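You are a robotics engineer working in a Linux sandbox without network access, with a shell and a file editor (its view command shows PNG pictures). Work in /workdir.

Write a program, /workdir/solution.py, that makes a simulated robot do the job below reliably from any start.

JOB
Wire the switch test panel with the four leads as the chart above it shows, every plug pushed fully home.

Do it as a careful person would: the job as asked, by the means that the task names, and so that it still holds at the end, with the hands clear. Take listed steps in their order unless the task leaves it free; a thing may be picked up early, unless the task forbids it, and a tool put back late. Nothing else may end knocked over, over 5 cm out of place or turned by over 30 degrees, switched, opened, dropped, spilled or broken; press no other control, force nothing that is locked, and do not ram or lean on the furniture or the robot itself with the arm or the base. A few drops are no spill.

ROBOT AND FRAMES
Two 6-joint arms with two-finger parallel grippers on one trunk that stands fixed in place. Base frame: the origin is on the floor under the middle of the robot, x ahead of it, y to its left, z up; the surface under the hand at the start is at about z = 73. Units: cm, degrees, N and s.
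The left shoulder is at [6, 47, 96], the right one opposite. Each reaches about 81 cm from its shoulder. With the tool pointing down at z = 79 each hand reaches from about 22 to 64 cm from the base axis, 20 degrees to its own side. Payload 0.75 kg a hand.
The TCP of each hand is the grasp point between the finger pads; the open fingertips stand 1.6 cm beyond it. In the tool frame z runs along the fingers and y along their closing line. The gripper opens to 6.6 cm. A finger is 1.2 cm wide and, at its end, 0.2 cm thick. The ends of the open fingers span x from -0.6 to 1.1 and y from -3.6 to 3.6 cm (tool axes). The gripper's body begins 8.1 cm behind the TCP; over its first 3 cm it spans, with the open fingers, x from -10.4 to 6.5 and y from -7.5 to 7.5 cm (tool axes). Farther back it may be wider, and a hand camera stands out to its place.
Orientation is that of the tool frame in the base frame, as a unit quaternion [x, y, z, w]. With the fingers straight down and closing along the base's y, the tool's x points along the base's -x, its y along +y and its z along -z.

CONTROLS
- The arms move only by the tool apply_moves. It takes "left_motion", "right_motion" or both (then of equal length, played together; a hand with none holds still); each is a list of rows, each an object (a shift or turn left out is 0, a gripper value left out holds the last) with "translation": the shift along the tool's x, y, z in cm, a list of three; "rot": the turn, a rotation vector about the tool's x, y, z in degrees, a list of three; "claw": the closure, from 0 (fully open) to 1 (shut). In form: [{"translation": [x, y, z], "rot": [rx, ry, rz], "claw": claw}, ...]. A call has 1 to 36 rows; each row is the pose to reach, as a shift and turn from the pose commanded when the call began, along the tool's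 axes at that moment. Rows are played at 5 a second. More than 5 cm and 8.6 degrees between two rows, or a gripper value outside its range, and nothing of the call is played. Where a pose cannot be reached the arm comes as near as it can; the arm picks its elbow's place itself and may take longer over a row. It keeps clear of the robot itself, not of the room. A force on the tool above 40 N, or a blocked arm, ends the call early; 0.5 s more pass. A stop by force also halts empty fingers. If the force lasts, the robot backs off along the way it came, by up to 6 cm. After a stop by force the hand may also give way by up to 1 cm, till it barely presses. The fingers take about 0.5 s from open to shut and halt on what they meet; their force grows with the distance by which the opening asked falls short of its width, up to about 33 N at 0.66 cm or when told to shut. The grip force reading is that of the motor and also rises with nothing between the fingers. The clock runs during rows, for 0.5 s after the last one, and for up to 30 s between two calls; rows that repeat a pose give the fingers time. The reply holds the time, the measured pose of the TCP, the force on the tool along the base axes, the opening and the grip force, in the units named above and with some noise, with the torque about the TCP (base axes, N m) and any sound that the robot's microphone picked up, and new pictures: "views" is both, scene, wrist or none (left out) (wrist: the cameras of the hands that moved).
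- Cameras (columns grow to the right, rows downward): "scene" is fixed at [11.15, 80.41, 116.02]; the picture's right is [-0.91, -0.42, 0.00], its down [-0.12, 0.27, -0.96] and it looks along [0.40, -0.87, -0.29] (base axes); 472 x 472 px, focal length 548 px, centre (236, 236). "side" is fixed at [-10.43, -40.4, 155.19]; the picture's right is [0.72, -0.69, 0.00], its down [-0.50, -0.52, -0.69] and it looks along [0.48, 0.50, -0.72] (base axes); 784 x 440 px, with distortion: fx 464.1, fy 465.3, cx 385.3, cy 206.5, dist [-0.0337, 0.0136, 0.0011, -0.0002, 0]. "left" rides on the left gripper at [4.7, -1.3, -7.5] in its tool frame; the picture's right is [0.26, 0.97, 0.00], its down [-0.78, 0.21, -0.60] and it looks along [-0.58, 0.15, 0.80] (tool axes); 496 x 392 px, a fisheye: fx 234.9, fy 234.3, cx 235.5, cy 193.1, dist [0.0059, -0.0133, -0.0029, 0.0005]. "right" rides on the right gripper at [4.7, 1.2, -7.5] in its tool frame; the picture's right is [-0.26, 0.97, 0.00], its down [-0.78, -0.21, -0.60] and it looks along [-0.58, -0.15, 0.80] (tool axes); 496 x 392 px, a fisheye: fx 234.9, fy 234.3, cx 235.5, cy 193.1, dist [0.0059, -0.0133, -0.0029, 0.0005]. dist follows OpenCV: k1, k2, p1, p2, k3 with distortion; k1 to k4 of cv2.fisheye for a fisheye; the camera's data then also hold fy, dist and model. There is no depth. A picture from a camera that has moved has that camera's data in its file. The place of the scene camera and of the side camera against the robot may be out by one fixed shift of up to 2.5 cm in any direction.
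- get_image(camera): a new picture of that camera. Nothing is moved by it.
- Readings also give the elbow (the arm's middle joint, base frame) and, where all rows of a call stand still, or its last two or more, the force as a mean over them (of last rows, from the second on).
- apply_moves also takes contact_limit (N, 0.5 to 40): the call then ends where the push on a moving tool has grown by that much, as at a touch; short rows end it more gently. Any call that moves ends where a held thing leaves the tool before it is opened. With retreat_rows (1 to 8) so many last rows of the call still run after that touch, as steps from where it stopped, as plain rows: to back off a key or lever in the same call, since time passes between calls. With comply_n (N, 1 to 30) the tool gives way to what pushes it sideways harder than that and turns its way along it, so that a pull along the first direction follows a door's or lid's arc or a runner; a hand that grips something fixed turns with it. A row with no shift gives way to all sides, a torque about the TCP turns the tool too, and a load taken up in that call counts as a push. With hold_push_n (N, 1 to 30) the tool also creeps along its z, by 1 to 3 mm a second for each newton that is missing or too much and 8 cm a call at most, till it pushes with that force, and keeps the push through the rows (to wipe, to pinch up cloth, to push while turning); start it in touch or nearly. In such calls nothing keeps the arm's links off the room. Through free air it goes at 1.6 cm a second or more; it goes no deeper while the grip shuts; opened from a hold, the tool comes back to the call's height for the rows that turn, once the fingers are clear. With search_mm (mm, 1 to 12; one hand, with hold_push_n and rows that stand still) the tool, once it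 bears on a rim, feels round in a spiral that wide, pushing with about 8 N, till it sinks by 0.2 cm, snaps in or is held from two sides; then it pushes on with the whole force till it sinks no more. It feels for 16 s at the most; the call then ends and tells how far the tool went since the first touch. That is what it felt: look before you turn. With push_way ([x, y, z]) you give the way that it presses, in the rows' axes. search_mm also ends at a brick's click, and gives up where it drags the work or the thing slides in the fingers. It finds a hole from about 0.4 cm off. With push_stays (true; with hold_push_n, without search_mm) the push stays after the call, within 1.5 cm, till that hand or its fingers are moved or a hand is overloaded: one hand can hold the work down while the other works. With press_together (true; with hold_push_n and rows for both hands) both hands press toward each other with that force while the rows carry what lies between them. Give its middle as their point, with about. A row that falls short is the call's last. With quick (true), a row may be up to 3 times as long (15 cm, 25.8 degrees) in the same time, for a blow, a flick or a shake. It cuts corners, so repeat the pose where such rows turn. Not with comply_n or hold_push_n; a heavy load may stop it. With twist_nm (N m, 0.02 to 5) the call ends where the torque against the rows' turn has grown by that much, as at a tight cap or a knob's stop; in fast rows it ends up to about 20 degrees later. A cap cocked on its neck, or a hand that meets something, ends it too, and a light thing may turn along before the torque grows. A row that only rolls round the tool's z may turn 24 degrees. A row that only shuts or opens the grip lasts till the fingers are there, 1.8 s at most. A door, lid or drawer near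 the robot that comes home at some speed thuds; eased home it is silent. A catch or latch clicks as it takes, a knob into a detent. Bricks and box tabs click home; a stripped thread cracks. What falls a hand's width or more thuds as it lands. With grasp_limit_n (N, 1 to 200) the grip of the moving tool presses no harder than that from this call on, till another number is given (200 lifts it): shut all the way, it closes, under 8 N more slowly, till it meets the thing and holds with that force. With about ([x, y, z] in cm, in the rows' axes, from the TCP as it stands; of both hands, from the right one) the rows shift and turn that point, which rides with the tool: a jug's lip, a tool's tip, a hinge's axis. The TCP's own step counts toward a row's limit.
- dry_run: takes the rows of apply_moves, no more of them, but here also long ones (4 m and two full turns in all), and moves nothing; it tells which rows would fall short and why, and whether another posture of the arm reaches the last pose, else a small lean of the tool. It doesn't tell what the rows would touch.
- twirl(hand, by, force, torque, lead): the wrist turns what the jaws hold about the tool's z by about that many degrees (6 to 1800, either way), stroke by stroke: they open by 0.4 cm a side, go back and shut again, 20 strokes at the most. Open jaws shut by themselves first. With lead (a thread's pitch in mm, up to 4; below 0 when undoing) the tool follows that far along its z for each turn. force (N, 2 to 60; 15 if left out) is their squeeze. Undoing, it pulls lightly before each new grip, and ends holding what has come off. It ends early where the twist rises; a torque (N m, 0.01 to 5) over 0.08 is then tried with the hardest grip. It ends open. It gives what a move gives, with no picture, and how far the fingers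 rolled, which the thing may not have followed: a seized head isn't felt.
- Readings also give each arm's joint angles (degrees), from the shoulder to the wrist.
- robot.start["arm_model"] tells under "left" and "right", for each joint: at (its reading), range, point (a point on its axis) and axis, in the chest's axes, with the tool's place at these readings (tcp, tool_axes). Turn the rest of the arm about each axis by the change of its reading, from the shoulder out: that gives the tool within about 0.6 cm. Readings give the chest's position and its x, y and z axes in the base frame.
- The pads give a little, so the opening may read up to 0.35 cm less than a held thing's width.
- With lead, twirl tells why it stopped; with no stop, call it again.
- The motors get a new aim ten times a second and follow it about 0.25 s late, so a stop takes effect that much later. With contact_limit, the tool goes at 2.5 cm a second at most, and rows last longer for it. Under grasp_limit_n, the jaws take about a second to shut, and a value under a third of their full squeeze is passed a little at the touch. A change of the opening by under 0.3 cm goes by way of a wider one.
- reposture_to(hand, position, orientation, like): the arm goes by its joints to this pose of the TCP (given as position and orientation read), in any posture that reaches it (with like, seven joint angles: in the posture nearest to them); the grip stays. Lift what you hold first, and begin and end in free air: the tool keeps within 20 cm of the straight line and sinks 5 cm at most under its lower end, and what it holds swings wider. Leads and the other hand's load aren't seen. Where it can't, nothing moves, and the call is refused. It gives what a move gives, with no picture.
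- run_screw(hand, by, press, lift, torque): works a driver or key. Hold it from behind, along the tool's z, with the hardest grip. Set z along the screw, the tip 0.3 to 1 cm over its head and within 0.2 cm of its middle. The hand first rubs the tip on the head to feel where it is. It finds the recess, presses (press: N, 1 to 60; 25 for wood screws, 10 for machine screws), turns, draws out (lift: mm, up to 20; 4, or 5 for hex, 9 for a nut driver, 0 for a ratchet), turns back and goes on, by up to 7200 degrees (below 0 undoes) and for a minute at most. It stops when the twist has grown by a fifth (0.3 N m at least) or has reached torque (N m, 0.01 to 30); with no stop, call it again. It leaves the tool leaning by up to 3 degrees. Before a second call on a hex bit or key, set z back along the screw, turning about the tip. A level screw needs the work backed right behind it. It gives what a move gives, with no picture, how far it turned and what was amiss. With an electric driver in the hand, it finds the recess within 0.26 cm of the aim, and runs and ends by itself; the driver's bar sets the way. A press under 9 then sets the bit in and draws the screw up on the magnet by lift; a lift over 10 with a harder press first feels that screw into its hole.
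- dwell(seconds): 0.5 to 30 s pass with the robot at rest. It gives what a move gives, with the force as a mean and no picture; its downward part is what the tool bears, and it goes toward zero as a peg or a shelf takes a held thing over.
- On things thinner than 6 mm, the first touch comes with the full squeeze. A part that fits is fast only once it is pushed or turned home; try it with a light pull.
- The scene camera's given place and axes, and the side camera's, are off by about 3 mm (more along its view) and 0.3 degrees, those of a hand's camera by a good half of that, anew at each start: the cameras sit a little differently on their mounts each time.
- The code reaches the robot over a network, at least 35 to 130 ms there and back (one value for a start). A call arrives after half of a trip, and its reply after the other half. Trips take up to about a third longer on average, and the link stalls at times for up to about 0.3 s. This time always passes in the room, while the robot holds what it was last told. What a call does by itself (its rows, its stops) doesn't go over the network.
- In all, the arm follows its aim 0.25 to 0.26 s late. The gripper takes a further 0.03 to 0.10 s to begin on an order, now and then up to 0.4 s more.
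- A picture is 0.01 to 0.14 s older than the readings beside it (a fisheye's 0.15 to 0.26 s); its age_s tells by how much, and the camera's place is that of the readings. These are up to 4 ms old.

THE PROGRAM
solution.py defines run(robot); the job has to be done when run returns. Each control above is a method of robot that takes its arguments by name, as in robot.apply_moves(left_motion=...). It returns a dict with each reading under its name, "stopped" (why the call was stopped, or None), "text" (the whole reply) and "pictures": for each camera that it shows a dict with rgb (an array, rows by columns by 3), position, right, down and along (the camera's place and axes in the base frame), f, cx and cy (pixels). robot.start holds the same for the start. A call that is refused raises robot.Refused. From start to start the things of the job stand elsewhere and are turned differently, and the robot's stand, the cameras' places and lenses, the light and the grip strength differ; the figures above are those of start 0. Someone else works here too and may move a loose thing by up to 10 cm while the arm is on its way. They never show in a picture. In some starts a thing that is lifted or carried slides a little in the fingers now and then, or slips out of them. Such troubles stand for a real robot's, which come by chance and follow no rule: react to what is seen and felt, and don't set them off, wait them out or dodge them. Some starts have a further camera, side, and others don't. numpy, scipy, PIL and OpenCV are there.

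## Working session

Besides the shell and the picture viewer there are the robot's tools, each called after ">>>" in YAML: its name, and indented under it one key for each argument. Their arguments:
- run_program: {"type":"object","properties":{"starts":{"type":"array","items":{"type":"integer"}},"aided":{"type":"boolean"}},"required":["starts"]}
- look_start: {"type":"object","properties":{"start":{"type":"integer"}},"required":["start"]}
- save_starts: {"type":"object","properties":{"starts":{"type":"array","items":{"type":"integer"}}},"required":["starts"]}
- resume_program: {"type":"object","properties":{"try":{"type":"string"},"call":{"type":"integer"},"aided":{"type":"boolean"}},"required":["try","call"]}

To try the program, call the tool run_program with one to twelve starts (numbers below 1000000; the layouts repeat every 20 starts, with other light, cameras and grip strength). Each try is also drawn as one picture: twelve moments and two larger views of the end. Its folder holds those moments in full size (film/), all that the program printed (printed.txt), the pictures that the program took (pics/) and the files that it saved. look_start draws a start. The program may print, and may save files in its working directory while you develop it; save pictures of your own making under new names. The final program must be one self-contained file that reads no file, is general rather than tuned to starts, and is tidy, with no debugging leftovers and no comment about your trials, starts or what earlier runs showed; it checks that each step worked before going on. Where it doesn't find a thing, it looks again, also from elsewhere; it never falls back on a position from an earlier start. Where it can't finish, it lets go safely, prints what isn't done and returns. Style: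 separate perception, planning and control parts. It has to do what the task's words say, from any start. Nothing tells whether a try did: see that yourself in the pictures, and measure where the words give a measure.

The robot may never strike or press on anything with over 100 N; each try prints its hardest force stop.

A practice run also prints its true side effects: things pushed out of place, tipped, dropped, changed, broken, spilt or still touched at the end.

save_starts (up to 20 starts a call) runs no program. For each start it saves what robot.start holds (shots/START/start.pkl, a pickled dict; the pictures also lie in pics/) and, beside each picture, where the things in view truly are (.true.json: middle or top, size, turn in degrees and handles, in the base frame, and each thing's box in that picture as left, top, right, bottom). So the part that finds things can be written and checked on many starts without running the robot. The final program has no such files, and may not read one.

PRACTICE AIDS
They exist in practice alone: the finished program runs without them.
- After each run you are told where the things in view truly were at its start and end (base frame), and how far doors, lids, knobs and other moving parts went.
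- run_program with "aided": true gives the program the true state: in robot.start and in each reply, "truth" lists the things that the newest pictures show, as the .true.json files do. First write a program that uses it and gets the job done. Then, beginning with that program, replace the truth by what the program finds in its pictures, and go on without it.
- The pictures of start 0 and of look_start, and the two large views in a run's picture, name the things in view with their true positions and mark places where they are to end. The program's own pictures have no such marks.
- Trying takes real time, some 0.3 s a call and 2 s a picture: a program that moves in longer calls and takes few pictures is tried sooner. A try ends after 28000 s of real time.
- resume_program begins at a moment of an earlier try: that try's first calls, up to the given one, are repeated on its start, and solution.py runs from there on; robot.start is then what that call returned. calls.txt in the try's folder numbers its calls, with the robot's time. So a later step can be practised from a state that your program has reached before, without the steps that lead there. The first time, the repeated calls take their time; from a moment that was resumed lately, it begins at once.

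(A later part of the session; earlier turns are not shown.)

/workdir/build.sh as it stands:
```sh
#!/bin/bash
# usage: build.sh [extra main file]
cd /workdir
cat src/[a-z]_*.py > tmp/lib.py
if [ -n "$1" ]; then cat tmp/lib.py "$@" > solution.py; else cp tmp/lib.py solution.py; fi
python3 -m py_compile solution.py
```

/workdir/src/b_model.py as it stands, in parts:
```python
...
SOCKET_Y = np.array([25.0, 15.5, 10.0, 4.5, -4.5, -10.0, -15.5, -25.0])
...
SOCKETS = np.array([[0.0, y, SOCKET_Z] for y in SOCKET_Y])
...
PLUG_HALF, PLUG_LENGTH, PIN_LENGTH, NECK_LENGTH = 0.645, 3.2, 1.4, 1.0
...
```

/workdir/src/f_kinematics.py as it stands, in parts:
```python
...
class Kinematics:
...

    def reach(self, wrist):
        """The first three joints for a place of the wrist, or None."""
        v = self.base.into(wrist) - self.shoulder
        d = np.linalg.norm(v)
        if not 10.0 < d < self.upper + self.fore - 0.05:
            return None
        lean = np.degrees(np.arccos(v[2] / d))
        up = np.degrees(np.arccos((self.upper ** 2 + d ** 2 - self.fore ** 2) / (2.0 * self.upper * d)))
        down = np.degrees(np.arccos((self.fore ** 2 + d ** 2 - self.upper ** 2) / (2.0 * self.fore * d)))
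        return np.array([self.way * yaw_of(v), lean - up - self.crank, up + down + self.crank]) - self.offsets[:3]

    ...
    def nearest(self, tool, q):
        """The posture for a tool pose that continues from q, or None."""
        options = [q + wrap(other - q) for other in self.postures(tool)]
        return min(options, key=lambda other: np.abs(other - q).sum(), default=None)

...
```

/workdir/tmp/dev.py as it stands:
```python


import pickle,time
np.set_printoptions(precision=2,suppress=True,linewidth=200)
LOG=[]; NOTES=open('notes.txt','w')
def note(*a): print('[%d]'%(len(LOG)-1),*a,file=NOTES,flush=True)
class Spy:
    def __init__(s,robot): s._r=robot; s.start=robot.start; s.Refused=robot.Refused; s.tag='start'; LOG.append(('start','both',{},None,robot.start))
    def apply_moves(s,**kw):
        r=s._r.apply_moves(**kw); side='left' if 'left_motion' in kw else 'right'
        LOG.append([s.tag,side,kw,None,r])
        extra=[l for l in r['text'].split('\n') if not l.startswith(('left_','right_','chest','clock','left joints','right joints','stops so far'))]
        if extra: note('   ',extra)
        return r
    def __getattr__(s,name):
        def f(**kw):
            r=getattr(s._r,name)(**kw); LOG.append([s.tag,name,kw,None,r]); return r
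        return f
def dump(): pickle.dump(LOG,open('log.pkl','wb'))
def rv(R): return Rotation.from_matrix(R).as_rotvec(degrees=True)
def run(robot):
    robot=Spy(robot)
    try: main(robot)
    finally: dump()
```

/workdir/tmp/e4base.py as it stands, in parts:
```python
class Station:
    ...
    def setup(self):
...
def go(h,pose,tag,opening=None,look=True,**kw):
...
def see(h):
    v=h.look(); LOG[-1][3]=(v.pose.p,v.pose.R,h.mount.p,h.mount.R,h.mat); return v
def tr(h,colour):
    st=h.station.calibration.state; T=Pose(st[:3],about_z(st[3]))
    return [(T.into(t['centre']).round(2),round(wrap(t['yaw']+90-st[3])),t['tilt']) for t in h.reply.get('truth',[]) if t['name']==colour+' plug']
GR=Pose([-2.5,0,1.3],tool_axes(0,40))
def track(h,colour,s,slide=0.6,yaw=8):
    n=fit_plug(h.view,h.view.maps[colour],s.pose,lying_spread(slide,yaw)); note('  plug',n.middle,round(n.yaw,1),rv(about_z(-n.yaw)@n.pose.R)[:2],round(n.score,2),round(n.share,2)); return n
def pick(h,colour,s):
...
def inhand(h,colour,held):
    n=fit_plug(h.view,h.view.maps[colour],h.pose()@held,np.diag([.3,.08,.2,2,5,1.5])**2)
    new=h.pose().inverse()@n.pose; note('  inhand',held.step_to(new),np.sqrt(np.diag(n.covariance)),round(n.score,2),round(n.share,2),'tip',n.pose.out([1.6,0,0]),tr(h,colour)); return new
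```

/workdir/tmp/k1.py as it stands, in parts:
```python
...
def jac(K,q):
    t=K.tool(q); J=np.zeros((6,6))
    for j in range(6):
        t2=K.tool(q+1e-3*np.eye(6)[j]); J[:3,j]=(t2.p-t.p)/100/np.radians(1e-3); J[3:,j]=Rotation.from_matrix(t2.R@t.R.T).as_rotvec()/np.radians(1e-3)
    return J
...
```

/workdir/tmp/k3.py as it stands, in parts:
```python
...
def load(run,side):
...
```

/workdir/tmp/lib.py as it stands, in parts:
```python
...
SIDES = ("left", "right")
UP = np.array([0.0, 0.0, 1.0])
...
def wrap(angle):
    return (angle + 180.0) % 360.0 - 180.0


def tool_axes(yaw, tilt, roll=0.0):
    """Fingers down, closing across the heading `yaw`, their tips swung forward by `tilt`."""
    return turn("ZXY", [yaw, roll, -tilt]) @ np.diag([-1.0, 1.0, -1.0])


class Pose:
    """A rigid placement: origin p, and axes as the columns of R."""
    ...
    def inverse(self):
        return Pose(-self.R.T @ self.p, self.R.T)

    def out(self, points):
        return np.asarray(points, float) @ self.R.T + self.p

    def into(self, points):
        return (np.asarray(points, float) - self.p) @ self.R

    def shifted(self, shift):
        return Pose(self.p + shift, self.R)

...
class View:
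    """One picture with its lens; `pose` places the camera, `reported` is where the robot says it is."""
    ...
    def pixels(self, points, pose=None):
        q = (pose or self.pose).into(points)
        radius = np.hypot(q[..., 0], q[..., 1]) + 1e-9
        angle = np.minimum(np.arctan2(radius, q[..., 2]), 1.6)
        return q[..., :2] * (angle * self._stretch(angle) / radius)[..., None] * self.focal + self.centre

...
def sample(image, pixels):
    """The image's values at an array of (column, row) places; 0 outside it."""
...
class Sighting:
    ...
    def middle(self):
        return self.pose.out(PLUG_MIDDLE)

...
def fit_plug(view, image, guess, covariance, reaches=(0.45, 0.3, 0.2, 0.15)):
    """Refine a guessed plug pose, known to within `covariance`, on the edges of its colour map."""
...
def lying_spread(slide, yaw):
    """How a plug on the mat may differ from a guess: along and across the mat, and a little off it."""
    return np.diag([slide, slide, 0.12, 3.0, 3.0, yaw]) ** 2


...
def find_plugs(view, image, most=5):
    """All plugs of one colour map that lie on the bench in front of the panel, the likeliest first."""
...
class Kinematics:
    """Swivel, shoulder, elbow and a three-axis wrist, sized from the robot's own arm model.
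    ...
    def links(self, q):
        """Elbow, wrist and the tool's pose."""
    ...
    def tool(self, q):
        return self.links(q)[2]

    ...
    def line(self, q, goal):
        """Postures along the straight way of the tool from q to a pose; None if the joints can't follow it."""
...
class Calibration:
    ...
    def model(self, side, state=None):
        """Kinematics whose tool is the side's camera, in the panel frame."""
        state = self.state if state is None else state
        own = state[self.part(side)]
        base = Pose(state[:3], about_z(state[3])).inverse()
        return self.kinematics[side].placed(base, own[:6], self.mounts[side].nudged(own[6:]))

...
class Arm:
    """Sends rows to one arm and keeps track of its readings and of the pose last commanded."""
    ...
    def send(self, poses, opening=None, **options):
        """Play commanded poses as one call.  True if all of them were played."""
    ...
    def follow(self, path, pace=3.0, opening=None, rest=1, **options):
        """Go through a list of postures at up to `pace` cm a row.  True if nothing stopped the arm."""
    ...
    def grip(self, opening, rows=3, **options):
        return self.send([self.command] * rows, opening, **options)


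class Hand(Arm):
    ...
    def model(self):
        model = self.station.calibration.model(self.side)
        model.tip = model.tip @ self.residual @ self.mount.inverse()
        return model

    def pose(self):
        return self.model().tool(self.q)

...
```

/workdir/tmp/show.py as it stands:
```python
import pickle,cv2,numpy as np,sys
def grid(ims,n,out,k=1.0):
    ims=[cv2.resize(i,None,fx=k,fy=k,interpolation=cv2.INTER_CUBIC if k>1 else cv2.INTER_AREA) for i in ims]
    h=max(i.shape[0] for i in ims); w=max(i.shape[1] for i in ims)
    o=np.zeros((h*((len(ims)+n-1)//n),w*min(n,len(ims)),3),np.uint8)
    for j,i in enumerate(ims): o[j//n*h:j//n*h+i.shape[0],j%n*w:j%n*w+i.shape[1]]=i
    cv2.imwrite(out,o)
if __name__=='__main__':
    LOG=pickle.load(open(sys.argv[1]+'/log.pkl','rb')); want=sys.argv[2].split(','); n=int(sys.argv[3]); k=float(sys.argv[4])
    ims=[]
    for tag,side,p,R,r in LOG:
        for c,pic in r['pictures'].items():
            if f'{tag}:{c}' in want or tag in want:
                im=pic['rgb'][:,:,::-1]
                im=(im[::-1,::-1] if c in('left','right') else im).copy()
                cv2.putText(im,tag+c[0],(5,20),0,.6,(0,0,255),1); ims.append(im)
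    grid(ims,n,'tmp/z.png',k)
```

```bash
cd /workdir && cat > tmp/e6.py <<'E'
def main(robot):
    rng=np.random.default_rng(0); out=[]
    for side,sg in (('left',1),('right',-1)):
        a=Arm(robot,side); K=a.kinematics
        a.follow(K.line(a.q,Pose([38,sg*16,90],tool_axes(0,40))),rest=3)
        q0=a.q+np.r_[a.friction.band[:,0]]
        for i in range(26):
            d=rng.uniform(-1,1,6)*[.3,1.0,.6,.5,.5,.5]
            a.send([K.tool(q0+d)]*6)
            out.append((side,q0+d,a.q,a.force,np.array(a.reply[side+'_torque'])))
        a.follow(K.line(a.q,Pose([28,sg*30,102],tool_axes(0,0))),rest=3)
    pickle.dump(out,open('k.pkl','wb'))
E
./build.sh tmp/dev.py tmp/e6.py
```

```text
(no output)
```

>>> run_program:
  starts: [13]

```text
start 13: the program ran to its end; ended at 105 s after 56 calls; force stops 0; side effects: none; picture: runs/007_start13/film.png
truly, at the start (base frame, cm): red test lead middle [29.5, -0.6, 73.3]; red plug middle [39.9, 2.1, 73.6], turned -93.0 degrees; red plug middle [39.6, -4.4, 73.6], turned -93.0 degrees; yellow test lead middle [35.4, 28.2, 73.3]; yellow plug middle [45.4, 24.3, 73.6], turned -130.0 degrees; yellow plug middle [41.0, 19.0, 73.6], turned -130.0 degrees; blue test lead middle [40.7, -9.5, 73.3]; blue plug middle [51.5, -9.2, 73.6], turned -107.0 degrees; blue plug middle [49.5, -15.7, 73.6], turned -107.0 degrees; black test lead middle [39.6, 10.1, 73.3]; black plug middle [48.0, 16.8, 73.6], turned -70.0 degrees; black plug middle [50.3, 10.5, 73.6], turned -70.0 degrees
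truly, at the end (base frame, cm): red test lead middle [29.5, -0.6, 73.3]; red plug middle [39.9, 2.1, 73.6], turned -93.0 degrees; red plug middle [39.6, -4.4, 73.6], turned -93.0 degrees; yellow test lead middle [35.4, 28.2, 73.3]; yellow plug middle [45.4, 24.3, 73.6], turned -130.0 degrees; yellow plug middle [41.0, 19.0, 73.6], turned -130.0 degrees; blue test lead middle [40.7, -9.5, 73.3]; blue plug middle [51.5, -9.2, 73.6], turned -107.0 degrees; blue plug middle [49.5, -15.7, 73.6], turned -107.0 degrees; black test lead middle [39.6, 10.1, 73.3]; black plug middle [48.0, 16.8, 73.6], turned -70.0 degrees; black plug middle [50.3, 10.5, 73.6], turned -70.0 degrees
```

```bash
cd /workdir/tmp && cat > k4.py <<'E'
from k1 import *
run='007_start13'
st=pickle.load(open(f'/workdir/runs/{run}/log.pkl','rb'))[0][4]
O=pickle.load(open(f'/workdir/runs/{run}/k.pkl','rb'))
for side in SIDES:
    K=Kinematics(st['arm_model'][side],np.array(st['chest position'])); o=[x for x in O if x[0]==side]
    lag=np.array([x[1]-x[2] for x in o]); W=np.array([np.r_[x[3],x[4]] for x in o]); J=jac(K,o[0][2]); print(o[0][2])
    for l,x,w in list(zip(lag,o,W))[:14]: print(l.round(2),(x[2]-o[0][2]).round(2),w)
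    A=np.c_[np.radians(lag),np.ones(len(lag))]; c=np.linalg.lstsq(A,W,rcond=None)[0]; print('dW/dlag'); print(c[:6].T.round(0)); print('res',(A@c-W).std(0),W.std(0)); print('-Jv^T dF/dlag'); print((-J[:3].T@c[:6,:3].T).round(0)); print('JinvT'); print(np.linalg.inv(J).T.round(2))
E
python3 k4.py
```

```text
[ 58.363  13.378 114.374 -54.231  42.72   97.15 ]
[-0.02 -0.75 -0.31 -0.37 -0.01 -0.02] [0. 0. 0. 0. 0. 0.] [ 0.2   0.4  -5.4  -0.05 -0.01 -0.07]
[-0.06  0.16  0.21 -0.07 -0.   -0.14] [ 0.02  0.01  0.09  0.62 -0.   -0.79] [ 2.2  -4.5   2.    0.22 -0.02  0.19]
[ 0.14 -1.11  0.19 -0.21  0.03  0.05] [-0.02 -0.11  0.33 -0.01  0.01 -0.44] [  6.2  -10.9   -5.     0.08  -0.05   0.03]
[-0.09 -0.31 -0.37 -0.5  -0.2   0.43] [-0.13 -0.14  0.05  0.23  0.05 -0.72] [-2.4   3.7  -3.2   0.21 -0.11  0.15]
[ 0.   -0.41  0.46  0.01 -0.3  -0.07] [-0.04 -0.11  0.38  0.58  0.16 -0.21] [ 5.5  -5.3  -1.8  -0.06 -0.03 -0.15]
[ 0.06 -0.32 -0.36 -0.34  0.03 -0.04] [-0.05 -0.19  0.16  0.67 -0.32 -0.58] [-1.3   0.4  -2.1   0.21 -0.07  0.16]
[-0.06  0.66  0.44 -0.61  0.09  0.56] [-0.05 -0.17  0.32  0.58 -0.34 -1.17] [ 0.1  -2.2   3.3   0.   -0.04  0.04]
[-0.02 -0.46 -0.21 -0.05 -0.17  0.05] [-0.03 -0.15  0.33  0.55 -0.43 -0.36] [-0.5   0.9  -3.1   0.24 -0.1   0.14]
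[-0.14  0.55  0.27 -0.41  0.04 -0.01] [-0.22 -0.17  0.32  0.26  0.02 -0.87] [ 0.1   1.2   3.1  -0.26  0.11 -0.13]
[ 0.08 -0.78 -0.17 -0.08 -0.01  0.01] [-0.29 -0.21  0.36  0.49 -0.59 -0.89] [ 1.8  -4.5  -3.6   0.24 -0.1   0.15]
[ 0.1  -0.64 -0.57 -0.32  0.27  0.08] [-0.26 -0.25  0.32  0.51 -0.8  -0.34] [ 1.2   0.1  -5.   -0.18  0.06 -0.12]
[-0.1   0.82 -0.22 -0.13  0.36 -0.28] [-0.19 -0.23  0.3  -0.16 -0.55  0.28] [ 1.7  -2.6   2.   -0.12 -0.04 -0.12]
[ 0.04  0.82 -0.14 -0.09  0.4  -0.18] [-0.18 -0.2   0.38  0.13 -0.61  0.24] [ 1.6  -0.5   1.9  -0.22 -0.01 -0.24]
[ 0.04 -0.14  0.06 -0.17  0.04 -0.27] [ 0.13 -0.23  0.5   0.27 -0.33  0.12] [ 4.   -6.    0.3   0.05  0.07  0.14]
dW/dlag
[[ 264. -119.  351.  144.  250.  -90.]
 [ 200.  227. -561. -367. -533.  -18.]
 [ -19.  259.  141.  146.  -13.   13.]
 [ -24.   -4.   -7.   38.   -7.   28.]
 [  10.    2.    1.  -12.   -2.  -14.]
 [ -19.   -2.   -5.   19.   -5.   15.]]
res [0.92  1.937 0.927 0.136 0.049 0.134] [2.713 4.421 2.912 0.184 0.066 0.152]
-Jv^T dF/dlag
[[146.  36. -71. -73. -93. -34.]
 [-10.  97.  99.  86.  29.   4.]
 [-17.  -7. 265. 175. 193.  -7.]
 [ 22.   7.  57.  33.  33.  -8.]
 [-44. -47. 103.  68. 102.   5.]
 [  0.   0.   0.   0.   0.   0.]]
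JinvT
[[-2.34  1.39 -2.14  0.4  -1.06 -2.49]
 [-1.44 -2.26  3.47 -1.23 -1.63  0.47]
 [-0.   -2.06 -1.06  2.73  1.82 -3.72]
 [ 0.22  0.35 -0.53  0.32  1.01 -0.81]
 [-0.36 -0.05 -0.46  1.88 -0.04 -1.94]
 [ 0.19  0.29 -0.45  0.27  0.85  0.62]]
[ 58.461  13.311 114.687 -54.365  42.139  96.785]
[ 0.08 -0.94  0.31 -0.14  0.17 -0.23] [0. 0. 0. 0. 0. 0.] [ 3.1   4.   -3.2   0.25  0.06  0.15]
[ 0.07  0.65  0.3  -0.1   0.06  0.38] [-0.26  0.11 -0.1   0.22 -0.   -0.18] [-1.8  -3.8   3.2   0.05 -0.03  0.16]
[ 0.28 -0.21 -0.24 -0.13  0.25 -0.06] [-0.24  0.04 -0.08  0.93 -0.15 -0.42] [-1.6  -3.6  -3.1   0.09 -0.03  0.13]
[ 0.2   0.34  0.15 -0.04  0.39  0.12] [-0.16  0.09 -0.07  0.8   0.32 -0.03] [ 1.3  -0.6   0.4   0.24  0.07  0.2 ]
[ 0.   -0.78 -0.13 -0.27  0.01 -0.28] [ 0.02  0.08 -0.43  0.74  0.49 -0.22] [-0.6  -3.3  -5.    0.22  0.05  0.1 ]
[-0.03  0.58  0.38 -0.69  0.    0.53] [-0.22  0.04 -0.43  1.07 -0.03 -0.66] [-2.3  -2.3   2.3   0.04 -0.04  0.09]
[ 0.03 -0.98  0.57 -0.49 -0.06  0.48] [-0.2  -0.04 -0.12  0.86 -0.15 -0.37] [ 6.3   8.8  -4.8   0.06 -0.03  0.11]
[ 0.09  0.01 -0.16 -0.75  0.27  0.23] [ 0.   -0.02 -0.18  0.74  0.19 -0.7 ] [-1.7  -4.9  -2.8   0.3   0.11  0.11]
[-0.07  0.01  0.28 -0.58  0.14  0.52] [-0.08 -0.    0.15  0.46  0.14 -0.43] [ 3.3   6.7   0.1  -0.22  0.02 -0.25]
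[ 0.02 -0.47 -0.22 -0.31 -0.03  0.62] [-0.41  0.05 -0.44  0.84 -0.1  -0.89] [-0.9  -0.1  -4.8  -0.26 -0.08 -0.16]
[ 0.18 -0.2   0.24 -0.38  0.12  0.4 ] [-0.15 -0.05  0.13  0.95  0.58 -0.94] [ 2.2   2.2  -2.7   0.21 -0.03  0.25]
[-0.03 -0.95  0.19 -0.37 -0.07  0.17] [-0.42 -0.1   0.12  0.8   0.35 -0.67] [ 3.5   9.   -4.1  -0.13 -0.09 -0.06]
[ 0.08 -0.45  0.09 -0.64 -0.21  0.58] [-0.17 -0.11  0.04  0.9   0.5  -0.45] [ 2.    2.8  -4.5   0.03  0.02  0.01]
[-0.26  0.1  -0.35 -0.05 -0.06  0.24] [-0.18 -0.14 -0.14  0.66  0.33  0.09] [-4.3  -5.5  -1.5   0.04 -0.01  0.12]
dW/dlag
[[  34. -162.  385.   73.   89.  -72.]
 [-321. -250.  688.  162.  -27.  -72.]
 [ -87.  259.  226.   47.  -54.  -57.]
 [   8.   -3.    1.   -7.   37.   -8.]
 [  -0.   -1.   -0.   -3.   10.   -7.]
 [  11.   -1.   -0.    6.   22.    7.]]
res [1.282 2.319 0.577 0.124 0.043 0.121] [2.706 4.686 2.87  0.168 0.063 0.142]
-Jv^T dF/dlag
[[ 113.   29. -100.  -29.   36.    1.]
 [ -53.   94.  144.   31.  -22.  -30.]
 [-113.  -22.  335.   74.   -8.  -51.]
 [  -9.    2.   70.   14.    4.  -13.]
 [ -63.  -50.  126.   30.   -6.  -12.]
 [   0.    0.    0.    0.    0.    0.]]
JinvT
[[-2.34  1.39 -2.13  0.42 -1.07 -2.51]
 [ 1.44  2.26 -3.47  1.25  1.63 -0.48]
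 [-0.   -2.07 -1.05  2.8   1.82 -3.78]
 [-0.22 -0.34  0.53 -0.34 -1.01  0.83]
 [-0.36 -0.05 -0.46  1.9  -0.05 -1.96]
 [-0.19 -0.29  0.44 -0.27 -0.85 -0.63]]
```

```bash
cd /workdir && python3 - <<'E'
s=open('src/f_kinematics.py').read()
s=s.replace('''    def reach(self, wrist):''','''    def slopes(self, q, point):
        """How a point that rides with the tool moves, in cm per degree of each joint."""
        own = self.tool(q).into(point)
        return np.array([(self.tool(q + 1e-3 * e).out(own) - point) / 1e-3 for e in np.eye(6)]).T

    def reach(self, wrist):''')
open('src/f_kinematics.py','w').write(s)
s=open('tmp/e4base.py').read()
s=s.replace("GR=Pose([-2.5,0,1.3],tool_axes(0,40))","GR=Pose([-2.3,0,1.3],tool_axes(0,40))").replace("n.pose.out([1.6,0,0])","n.pose.out([1.4,0,0])")
s=s.replace("n=fit_plug(h.view,h.view.maps[colour],s.pose,lying_spread(slide,yaw));","n=fit_plug(h.view,h.view.maps[colour],s.pose,s.covariance+np.diag([.05,.1,.03,1,1,1])**2);")
s=s.replace("return [(T.into(t['centre']).round(2),round(wrap(t['yaw']+90-st[3])),t['tilt'])","return [(T.into(t['centre']).round(2).tolist(),round(wrap(t['yaw']+90-st[3])),t['tilt'])")
open('tmp/e4base.py','w').write(s)
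E
cat > tmp/e7.py <<'E'
KJ=np.array([130,125,220,60,120,20.])
def steppush(h,colour,held,k,fmax):
    K=h.model(); line=lambda s: K.nearest(Pose(SOCKETS[k]+[s,0,0])@held.inverse(),h.q)
    lam=h.lag(); F=0; I=np.zeros(6); last=None; h.robot.tag='in'
    for i in range(40):
        P=K.tool(h.q)@held; s=P.p[0]; J=K.slopes(h.q,P.p)
        ff=np.degrees(J[0]/100*180/np.pi/KJ)
        if last is not None:
            prog=s-last; F=max(0,F+np.clip((0.15-prog)/0.08,-2,2))
            I+=0.4*(line(s)-h.q)
        if F>fmax: break
        last=s; h.send([h.kinematics.tool(line(s+0.15)+lam+ff*F+I)],views='wrist')
        P=K.tool(h.q)@held; note(f'F {F:.1f}',P.p-SOCKETS[k],rv(P.R),h.force,'lag',h.lag()-lam,[t for t in tr(h,colour) if t[0][2]>3 and abs(t[0][1]-SOCKET_Y[k])<2])
        if h.reply['stopped']: break
    note('ff',ff,J@ff)
    h.send([h.kinematics.tool(h.q+h.friction.band[:,0])]*2,views='wrist'); P=K.tool(h.q)@held; note('relax',P.p-SOCKETS[k],h.force,[t for t in tr(h,colour) if t[0][2]>3 and abs(t[0][1]-SOCKET_Y[k])<2])
def check(h,colour,k):
    s=fit_plug(h.view,h.view.maps[colour],Pose(SOCKETS[k]-[.1,0,0]),np.diag([.4,.03,.03,3,2,2])**2); note('  seated',s.pose.p,rv(s.pose.R),round(s.score,2),np.sqrt(s.covariance[0,0]).round(2),tr(h,colour))
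def main(robot):
    S=Station(robot); S.setup(); L,R=S.hands['left'],S.hands['right']
    go(R,Pose([-24,-32,28],tool_axes(0,0)),'park')
    h=L
    for colour,k,fmax in (('yellow',2,22),('red',0,16)):
        go(h,Pose([-22,20 if colour=='yellow' else 6,22],tool_axes(0,0)),'survey',6.6)
        ps=find_plugs(h.view,h.view.maps[colour]); note([(p.middle,round(p.yaw),round(p.score,2)) for p in ps],tr(h,colour))
        ps=[p for p in ps if p.middle[0]<-3 and p.score>0.7]
        s=min(ps,key=lambda p:p.middle[1]) if colour=='yellow' else max(ps,key=lambda p:p.middle[1])
        held=pick(h,colour,s); inhand(h,colour,held)
        aim=lambda gap: Pose(SOCKETS[k]-[PIN_LENGTH+gap,0,0])@held.inverse()
        go(h,aim(5).shifted(1*UP),'front',look=False)
        go(h,aim(2),'pre'); inhand(h,colour,held)
        go(h,aim(1.0),'pre2'); inhand(h,colour,held)
        go(h,aim(0.5),'pre3'); inhand(h,colour,held)
        steppush(h,colour,held,k,fmax)
        h.robot.tag='open'; h.grip(3.0,views='wrist'); see(h); check(h,colour,k)
        go(h,h.pose().shifted([-1.5,0,7]),'away'); check(h,colour,k)
        go(h,Pose(SOCKETS[k]+[-9,-2,9],tool_axes(-40,5)),'side',6.6); check(h,colour,k)
E
./build.sh tmp/dev.py tmp/e4base.py tmp/e7.py
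```

```text
(no output)
```

>>> run_program:
  starts: [13]
  aided: true

```text
start 13: the program crashed; ended at 55 s after 38 calls; force stops 3, the hardest at 58 N; side effects: none; picture: runs/008_start13/film.png
truly, at the start (base frame, cm): red test lead middle [29.5, -0.6, 73.3]; red plug middle [39.9, 2.1, 73.6], turned -93.0 degrees; red plug middle [39.6, -4.4, 73.6], turned -93.0 degrees; yellow test lead middle [35.4, 28.2, 73.3]; yellow plug middle [45.4, 24.3, 73.6], turned -130.0 degrees; yellow plug middle [41.0, 19.0, 73.6], turned -130.0 degrees; blue test lead middle [40.7, -9.5, 73.3]; blue plug middle [51.5, -9.2, 73.6], turned -107.0 degrees; blue plug middle [49.5, -15.7, 73.6], turned -107.0 degrees; black test lead middle [39.6, 10.1, 73.3]; black plug middle [48.0, 16.8, 73.6], turned -70.0 degrees; black plug middle [50.3, 10.5, 73.6], turned -70.0 degrees
truly, at the end (base frame, cm): red test lead middle [29.5, -0.6, 73.3]; red plug middle [39.9, 2.1, 73.6], turned -93.0 degrees; red plug middle [39.6, -4.4, 73.6], turned -93.0 degrees; yellow test lead middle [41.2, 13.9, 74.9]; yellow plug middle [46.3, 24.1, 73.7], turned -53.0 degrees; yellow plug middle [53.6, 12.0, 78.0], turned -89.0 degrees; blue test lead middle [40.7, -9.5, 73.3]; blue plug middle [51.5, -9.2, 73.6], turned -107.0 degrees; blue plug middle [49.5, -15.7, 73.6], turned -107.0 degrees; black test lead middle [39.6, 10.1, 73.3]; black plug middle [48.0, 16.8, 73.6], turned -70.0 degrees; black plug middle [50.3, 10.5, 73.6], turned -70.0 degrees
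Traceback (most recent call last):
  File "solution.py", line 928, in run
    try: main(robot)
         ~~~~^^^^^^^
  File "solution.py", line 1001, in main
    s=min(ps,key=lambda p:p.middle[1]) if colour=='yellow' else max(ps,key=lambda p:p.middle[1])
                                                                ~~~^^^^^^^^^^^^^^^^^^^^^^^^^^^^^
ValueError: max() iterable argument is empty
```

```bash
cd /workdir && cat runs/008_start13/notes.txt | grep -v -e 'left hover' -e 'left near' -e 'left at' | sed 's/array//g' | cut -c1-260
```

```text
[3] right park [-24. -32.  28.] err [-0.34 -0.35  0.03] [ 1.11 -1.28 -0.46] F [-0.4  0.8 -7.7] w 6.61 (2, 20, 13)
[4] left survey [-22.  20.  22.] err [ 0.27 -0.17  0.49] [-1.14  0.2  -0.48] F [-9.   8.4 -2.1] w 6.61 (5, 54, 42)
[4] [(([-14.11,  17.29,   0.67]), -40, 0.98), (([-9.71, 22.51,  0.65]), -40, 0.94)] [([-9.64, 22.52, 0.63], -40, 90), ([-14.04, 17.22, 0.63], -40, 90)]
[5]   plug [-14.18  17.22   0.82] -39.5 [-1.34  0.78] 0.9 1.0
[6]   plug [-14.17  17.19   0.78] -39.1 [-1.15  0.36] 0.93 1.0
[7]   plug [-14.16  17.17   0.72] -38.8 [-0.7 -0.2] 0.88 1.0
[8]   plug [-14.17  17.16   0.71] -38.6 [-0.29 -0.07] 0.87 1.0
[9] shut 1.17 [-6.   4.7  4.2] 33.1
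[9] held [-0.78  0.    2.44] [  -0.03 -139.66    0.2 ]
[10] left lift [-14.61  17.52   7.  ] err [ 0.08 -0.08 -0.21] [-0.22  0.17 -0.42] F [  6.2  -7.1 -10.2] w 1.17 (2, 15, 13)
[10]   inhand [ 0.09  0.    0.09  0.15 -1.33 -0.38] [0.19 0.05 0.07 1.95 2.22 1.03] 0.87 0.33 tip [-11.7   15.12   5.57] [([-9.49, 22.52, 0.92], -40, 90), ([-13.9, 17.23, 5.62], -39, 90)]
[11] left front [-8.57 10.    7.36] err [-0.08  0.24 -0.15] [0.62 0.3  0.12] F [-6.9 10.1  4.5] w 1.17 
[12] left pre [-5.57 10.    6.36] err [-0.09 -0.01  0.02] [ 0.39 -0.07 -0.6 ] F [-9.4  9.   5.7] w 1.17 (1, 43, 26)
[12]   inhand [ 0.12 -0.01  0.1   0.07 -0.06 -0.25] [0.21 0.06 0.08 1.96 2.18 1.1 ] 0.83 0.31 tip [-1.97  9.94  5.12] [([-8.95, 22.33, 1.03], 25, 90), ([-4.85, 10.23, 5.43], 0, 90)]
[13] left pre2 [-4.57 10.    6.36] err [-0.04  0.16 -0.01] [-0.22  0.25  0.27] F [-7.4  8.1  4.3] w 1.17 (1, 46, 28)
[13]   inhand [ 0.05 -0.01  0.12  0.04  0.22 -0.25] [0.21 0.06 0.08 1.97 2.19 1.11] 0.8 0.31 tip [-1.   10.16  5.09] [([-8.84, 22.34, 1.05], 28, 90), ([-3.75, 10.44, 5.45], 1, 90)]
[14] left pre3 [-4.07 10.    6.36] err [-0.12 -0.03 -0.04] [-0.28  0.1   0.34] F [-8.8 11.1  3.3] w 1.17 (0, 48, 26)
[14]   inhand [ 0.02 -0.02  0.17  0.01 -0.34 -0.  ] [0.21 0.06 0.08 1.97 2.31 1.14] 0.62 0.32 tip [-0.6   9.97  5.14] [([-8.84, 22.44, 1.06], 30, 90), ([-3.34, 10.24, 5.46], 1, 90)]
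[15] F 0.0 [-1.85  0.13 -0.12] [ 0.13 -0.04  0.24] [-6.6  6.   4.8] lag [ 0.03 -0.13 -0.05  0.29  0.13 -0.4 ] [([-3.14, 10.34, 5.36], 0, 90)]
[16] F 0.0 [-1.64  0.01  0.04] [ 0.12 -0.2  -0.15] [-9.6 10.6  4.7] lag [ 0.02 -0.05 -0.06  0.51  0.03 -0.31] [([-2.94, 10.24, 5.56], 0, 90)]
[17] F 0.0 [-1.39  0.03 -0.05] [ 0.2  -0.07 -0.12] [-9.8  8.7  4.4] lag [ 0.06 -0.19  0.07  0.43  0.08 -0.11] [([-2.74, 10.24, 5.46], 0, 90)]
[18] F 0.0 [-1.18  0.08 -0.11] [ 0.28  0.36 -0.1 ] [-11.2  12.1   4.6] lag [ 0.15 -0.21  0.19 -0.39  0.18  0.8 ] [([-2.54, 10.34, 5.36], 0, 89)]
[19] F 0.0 [-0.99  0.06 -0.12] [-0.02  0.35  0.04] [-13.6  11.8   6.9] lag [ 0.19 -0.2   0.12 -0.56  0.03  0.75] [([-2.34, 10.34, 5.36], 0, 89)]
[20] F 0.0 [-0.81  0.04 -0.15] [-0.1   0.14  0.25] [-13.   13.7   4.6] lag [ 0.16 -0.32  0.15 -0.33  0.08  0.26] [([-2.14, 10.34, 5.36], 0, 90)]
[21] F 0.0 [-0.66  0.06 -0.13] [-0.04  0.14  0.38] [-15.3  15.7   5.5] lag [ 0.11 -0.37  0.19 -0.4   0.27  0.11] [([-2.04, 10.34, 5.36], 1, 90)]
[22] F 0.0 [-0.61  0.04 -0.14] [-0.08  0.14  0.49] [-17.1  16.2   6.7] lag [ 0.01 -0.39  0.11 -0.38  0.41 -0.27] [([-1.94, 10.34, 5.36], 1, 90)]
[23] F 1.2 [-0.56  0.05 -0.14] [0.1  0.23 0.3 ] [-15.8  12.    6. ] lag [-0.17 -0.56  0.18 -0.82  0.55  0.12] [([-1.84, 10.34, 5.36], 0, 90)]
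[24] F 2.5 [-0.5   0.08 -0.14] [0.31 0.23 0.01] [-14.4   8.4   5.2] lag [-0.32 -0.68  0.13 -1.06  0.6   0.54] [([-1.84, 10.34, 5.36], 0, 90)]
[25] F 3.6 [-0.47  0.09 -0.14] [ 0.49  0.22 -0.17] [-21.2  14.7   4.6] lag [-0.49 -0.78  0.06 -1.27  0.71  0.93] [([-1.84, 10.34, 5.36], 0, 90)]
[26] F 5.1 [-0.41  0.08 -0.16] [-0.02  0.22  0.26] [-16.    6.9   3.1] lag [-0.67 -0.96  0.03 -1.53  0.66  0.59] [([-1.74, 10.34, 5.36], 1, 90)]
[27] F 6.3 [-0.38  0.09 -0.15] [ 0.2   0.22 -0.03] [-22.8  14.8   3.3] lag [-0.83 -1.05 -0.11 -1.7   0.65  0.89] [([-1.74, 10.34, 5.36], 0, 90)]
[28] F 7.8 [-0.3   0.1  -0.14] [ 0.17 -0.03  0.08] [-18.3  10.    1. ] lag [-1.05 -1.25 -0.19 -1.44  0.68  0.48] [([-1.64, 10.34, 5.36], 0, 90)]
[29] F 8.7 [-0.22  0.1  -0.11] [ 0.09 -0.03 -0.07] [-19.7  11.7  -0.3] lag [-1.13 -1.22 -0.45 -1.32  0.49  0.37] [([-1.54, 10.34, 5.36], 0, 90)]
[30]     ['heard: snap']
[30] F 9.6 [ 0.    0.12 -0.09] [ 0.19 -0.05 -0.4 ] [-21.   10.7  -0.1] lag [-1.06 -1.34 -0.47 -1.34  0.21  0.84] [([-1.34, 10.34, 5.46], 0, 89)]
[31] F 8.7 [ 0.03  0.11 -0.11] [-0.15  0.09  0.21] [-32.2  20.5   3.6] lag [-1.06 -1.14 -0.77 -1.21  0.26  0.1 ] [([-1.34, 10.34, 5.46], 0, 89)]
[32] F 10.2 [ 0.03  0.12 -0.11] [-0.02  0.3   0.13] [-30.1  17.6   3.1] lag [-1.23 -1.24 -0.82 -1.83  0.33  0.59] [([-1.34, 10.34, 5.46], 0, 88)]
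[33]     ['stopped in row 1 (left hand): the force on the tool passed its limit at 40 N (the readings are from after the stop); the commanded pose is now the measured one']
[33] F 12.0 [-0.01  0.07 -0.08] [-0.01  0.2   0.49] [-2.5  2.1  0.2] lag [ 0.26 -0.95  0.85  0.5   0.22  0.26] [([-1.34, 10.34, 5.46], 1, 89)]
[33] ff [-0.16 -0.06 -0.06 -0.09  0.   -0.  ] [0.15 0.09 0.11]
[34] relax [ 0.    0.07 -0.09] [-3.  -1.3  1.1] [([-1.34, 10.34, 5.46], 1, 89)]
[35]   seated [ 0.12 10.01  5.02] [-0.47  0.15  0.12] 0.64 0.11 [([-8.59, 22.43, 1.06], 37, 90), ([-1.3, 10.32, 5.36], 1, 89)]
[36] left away [-3.56  9.9  13.35] err [ 0.26  0.14 -0.02] [-0.05 -0.03 -0.14] F [ 11.3 -11.2  -5.6] w 2.99 (5, 76, 57)
[36]   seated [ 0.11 10.    5.01] [-2.05 -0.16 -0.01] 0.63 0.08 [([-8.55, 22.44, 1.08], 37, 90), ([-1.27, 10.33, 5.38], 1, 89)]
[37]     ['stopped in row 4 (left hand): the force on the tool passed its limit at 58 N (the readings are from after the stop); the commanded pose is now the measured one']
[37] left side [-9.  8. 14.] err [7.13 0.46 0.87] [-20.47 -35.9   41.08] F [-1.9  0.4  0.4] w 6.57 (6, 61, 48)
[37]   seated [ 0.17 10.01  5.01] [-1.31 -0.02 -0.35] 0.69 0.06 [([-8.59, 22.49, 1.06], 37, 90), ([-1.3, 10.38, 5.36], 1, 89)]
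[38]     ['stopped in row 4 (left hand): the force on the tool passed its limit at 52 N (the readings are from after the stop); the commanded pose is now the measured one']
[38] left survey [-22.   6.  22.] err [20.33  2.28 -6.89] [-10.04 -44.87   8.45] F [-3.3  2.6  0.7] w 6.58 (6, 55, 44)
[38] [] [([-15.0, 0.54, 0.99], -3, 90), ([-15.31, -5.96, 0.99], -3, 90)]
```

```bash
cd /workdir && ls runs/008_start13/film; python3 - <<'E'
import cv2,glob
fs=sorted(glob.glob('/workdir/runs/008_start13/film/*.png'))
print([cv2.imread(f).shape for f in fs][:2])
import sys; sys.path.insert(0,'/workdir/tmp')
from show import grid
grid([cv2.imread(fs[i]) for i in (0,3,8,11)],2,'/workdir/tmp/z.png',1.0)
E
```

```text
00_0s.png
01_6s.png
02_12s.png
03_18s.png
04_24s.png
05_31s.png
06_31s.png
07_36s.png
08_42s.png
09_48s.png
10_53s.png
11_55s.png
[(400, 640, 3), (400, 640, 3)]
```

View /workdir/tmp/z.png

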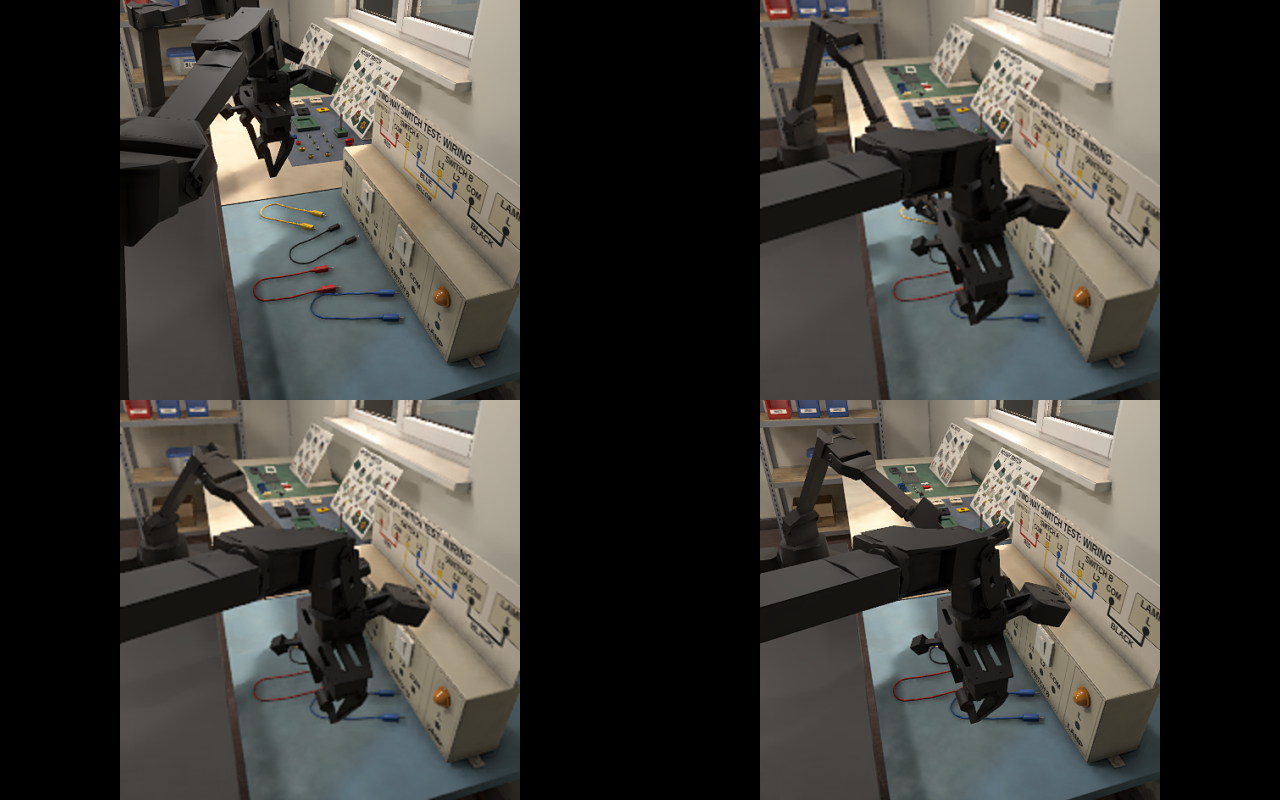

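```bash
cd /workdir && cat > tmp/e8.py <<'E'
def main(robot):
    S=Station(robot); S.setup(); L,R=S.hands['left'],S.hands['right']
    go(L,Pose([-24,20,22],tool_axes(0,0)),'l0')
    go(R,Pose([-24,-18,24],tool_axes(30,20)),'r0')
    go(R,Pose([-22,-14,22],tool_axes(45,40)),'r1')
    go(R,Pose([-22,-14,22],tool_axes(75,50)),'r2')
    out=[]
    for yaw,tilt,op in ((0,0,6.6),(-45,0,3.0),(-90,0,1.2),(45,0,3.0),(90,0,3.0),(0,40,3.0)):
        go(L,Pose([-19,10,14],tool_axes(yaw,tilt)),'l',op)
        robot.tag='obs'; v=see(R); out.append((v.rgb,R.reply['pictures']['right'],v.pose.p,v.pose.R,L.pose().p,L.pose().R,L.opening,L.model().links(L.q)[:2]))
    pickle.dump(out,open('hand.pkl','wb'))
E
./build.sh tmp/dev.py tmp/e4base.py tmp/e8.py
```

```text
(no output)
```

>>> run_program:
  starts: [14]
  aided: true

```text
start 14: the program ran to its end; ended at 49 s after 18 calls; force stops 0; side effects: none; picture: runs/009_start14/film.png
truly, at the start (base frame, cm): red test lead middle [37.0, -11.4, 73.3]; red plug middle [45.1, -4.3, 73.6], turned -67.0 degrees; red plug middle [47.7, -10.5, 73.6], turned -67.0 degrees; yellow test lead middle [41.3, 30.7, 73.3]; yellow plug middle [51.4, 34.3, 73.6], turned -88.0 degrees; yellow plug middle [51.6, 27.5, 73.6], turned -88.0 degrees; blue test lead middle [29.3, -24.8, 73.3]; blue plug middle [37.0, -17.3, 73.6], turned -64.0 degrees; blue plug middle [40.0, -23.4, 73.6], turned -64.0 degrees; black test lead middle [39.4, 11.2, 73.3]; black plug middle [48.3, 17.2, 73.6], turned -75.0 degrees; black plug middle [50.1, 10.6, 73.6], turned -75.0 degrees
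truly, at the end (base frame, cm): red test lead middle [37.0, -11.4, 73.3]; red plug middle [45.1, -4.3, 73.6], turned -67.0 degrees; red plug middle [47.7, -10.5, 73.6], turned -67.0 degrees; yellow test lead middle [41.3, 30.7, 73.3]; yellow plug middle [51.4, 34.3, 73.6], turned -88.0 degrees; yellow plug middle [51.6, 27.5, 73.6], turned -88.0 degrees; blue test lead middle [29.3, -24.8, 73.3]; blue plug middle [37.0, -17.3, 73.6], turned -64.0 degrees; blue plug middle [40.0, -23.4, 73.6], turned -64.0 degrees; black test lead middle [39.4, 11.2, 73.3]; black plug middle [48.3, 17.2, 73.6], turned -75.0 degrees; black plug middle [50.1, 10.6, 73.6], turned -75.0 degrees
```

```bash
cd /workdir/tmp && cut -c1-200 ../runs/009_start14/notes.txt; cat > h1.py <<'E'
import pickle
from lib import *
from show import grid
O=pickle.load(open('/workdir/runs/009_start14/hand.pkl','rb')); ims=[]
for i,(rgb,pic,cp,cR,tp,tR,op,links) in enumerate(O):
    v=View(pic); v.pose=Pose(cp,cR); T=Pose(tp,tR); c=T.into(cp); print(c)
    ax=0 if abs(c[1])>abs(c[0]) else 1
    U,Z=np.meshgrid(np.arange(-14,14,.05),np.arange(-24,3,.05)); P=np.zeros(U.shape+(3,)); P[...,ax]=U; P[...,2]=Z
    im=sample(v.rgb,v.pixels(T.out(P)))[:,:,::-1]; im=(255*(im/255.)**.6).astype(np.uint8).copy()
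    for u in range(-14,14,2): cv2.line(im,(int((u+14)/.05),0),(int((u+14)/.05),540),(0,200,0) if u else (0,0,255),1) if u%4==0 else None
    for z in range(-24,3,4): cv2.line(im,(0,int((z+24)/.05)),(560,int((z+24)/.05)),(0,200,0) if z else (0,0,255),1)
    cv2.putText(im,'xy'[ax]+str(c.round()),(5,20),0,.6,(0,0,255),2); ims.append(im)
grid(ims,3,'z.png')
E
python3 h1.py
```

```text
[3] left l0 [-24.  20.  22.] err [-0.05 -0.07  0.14] [-1.07 -0.83  0.01] F [-9.4  6.7 -2.9] w 6.6 (6, 61, 52)
[4] right r0 [-24. -18.  24.] err [-0.17  0.29  0.02] [-0.21  0.41 -0.32] F [-5.5 -5.6  0.2] w 6.6 (10, 68, 63)
[5] right r1 [-22. -14.  22.] err [-0.07 -0.04 -0.32] [-0.16  0.69  0.3 ] F [-0.4  2.1  4.8] w 6.6 (12, 116, 88)
[6] right r2 [-22. -14.  22.] err [-0.17  0.2   0.16] [0.7  0.55 0.42] F [-5.3 -2.4  2.2] w 6.6 (7, 78, 51)
[7] left l [-19.  10.  14.] err [0.01 0.09 0.04] [0.14 0.08 0.32] F [-9.8 10.9 -0.2] w 6.6 (4, 71, 52)
[9] left l [-19.  10.  14.] err [ 0.01 -0.02 -0.26] [0.35 0.2  0.15] F [ 4.2 -4.2  1.7] w 3.05 (3, 63, 46)
[11] left l [-19.  10.  14.] err [ 0.11  0.17 -0.43] [0.38 0.39 0.37] F [  9.6 -11.8  -2.2] w 1.19 (2, 23, 20)
[13] left l [-19.  10.  14.] err [ 0.08 -0.01  0.23] [-0.07 -0.21 -0.37] F [-0.8  2.  -5.4] w 3.02 (0, 22, 10)
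[15] left l [-19.  10.  14.] err [-0.    0.15 -0.28] [0.   0.25 0.36] F [-1.8  2.1  3.3] w 3.02 (0, 8, 3)
[17] left l [-19.  10.  14.] err [ 0.01  0.11 -0.33] [ 0.8   0.43 -0.08] F [  6.1 -12.   -4.9] w 3.02 (4, 52, 40)
[  6.77580534 -32.28224058  -9.49423412]
[-18.0496967  -27.44324067  -9.91455006]
[-32.31327059  -6.89628556 -10.05082452]
[ 27.30496936 -18.38141928  -9.17827126]
[32.35447458  6.75444601 -9.65642345]
[ -1.47576104 -32.23601527 -11.95561736]
```

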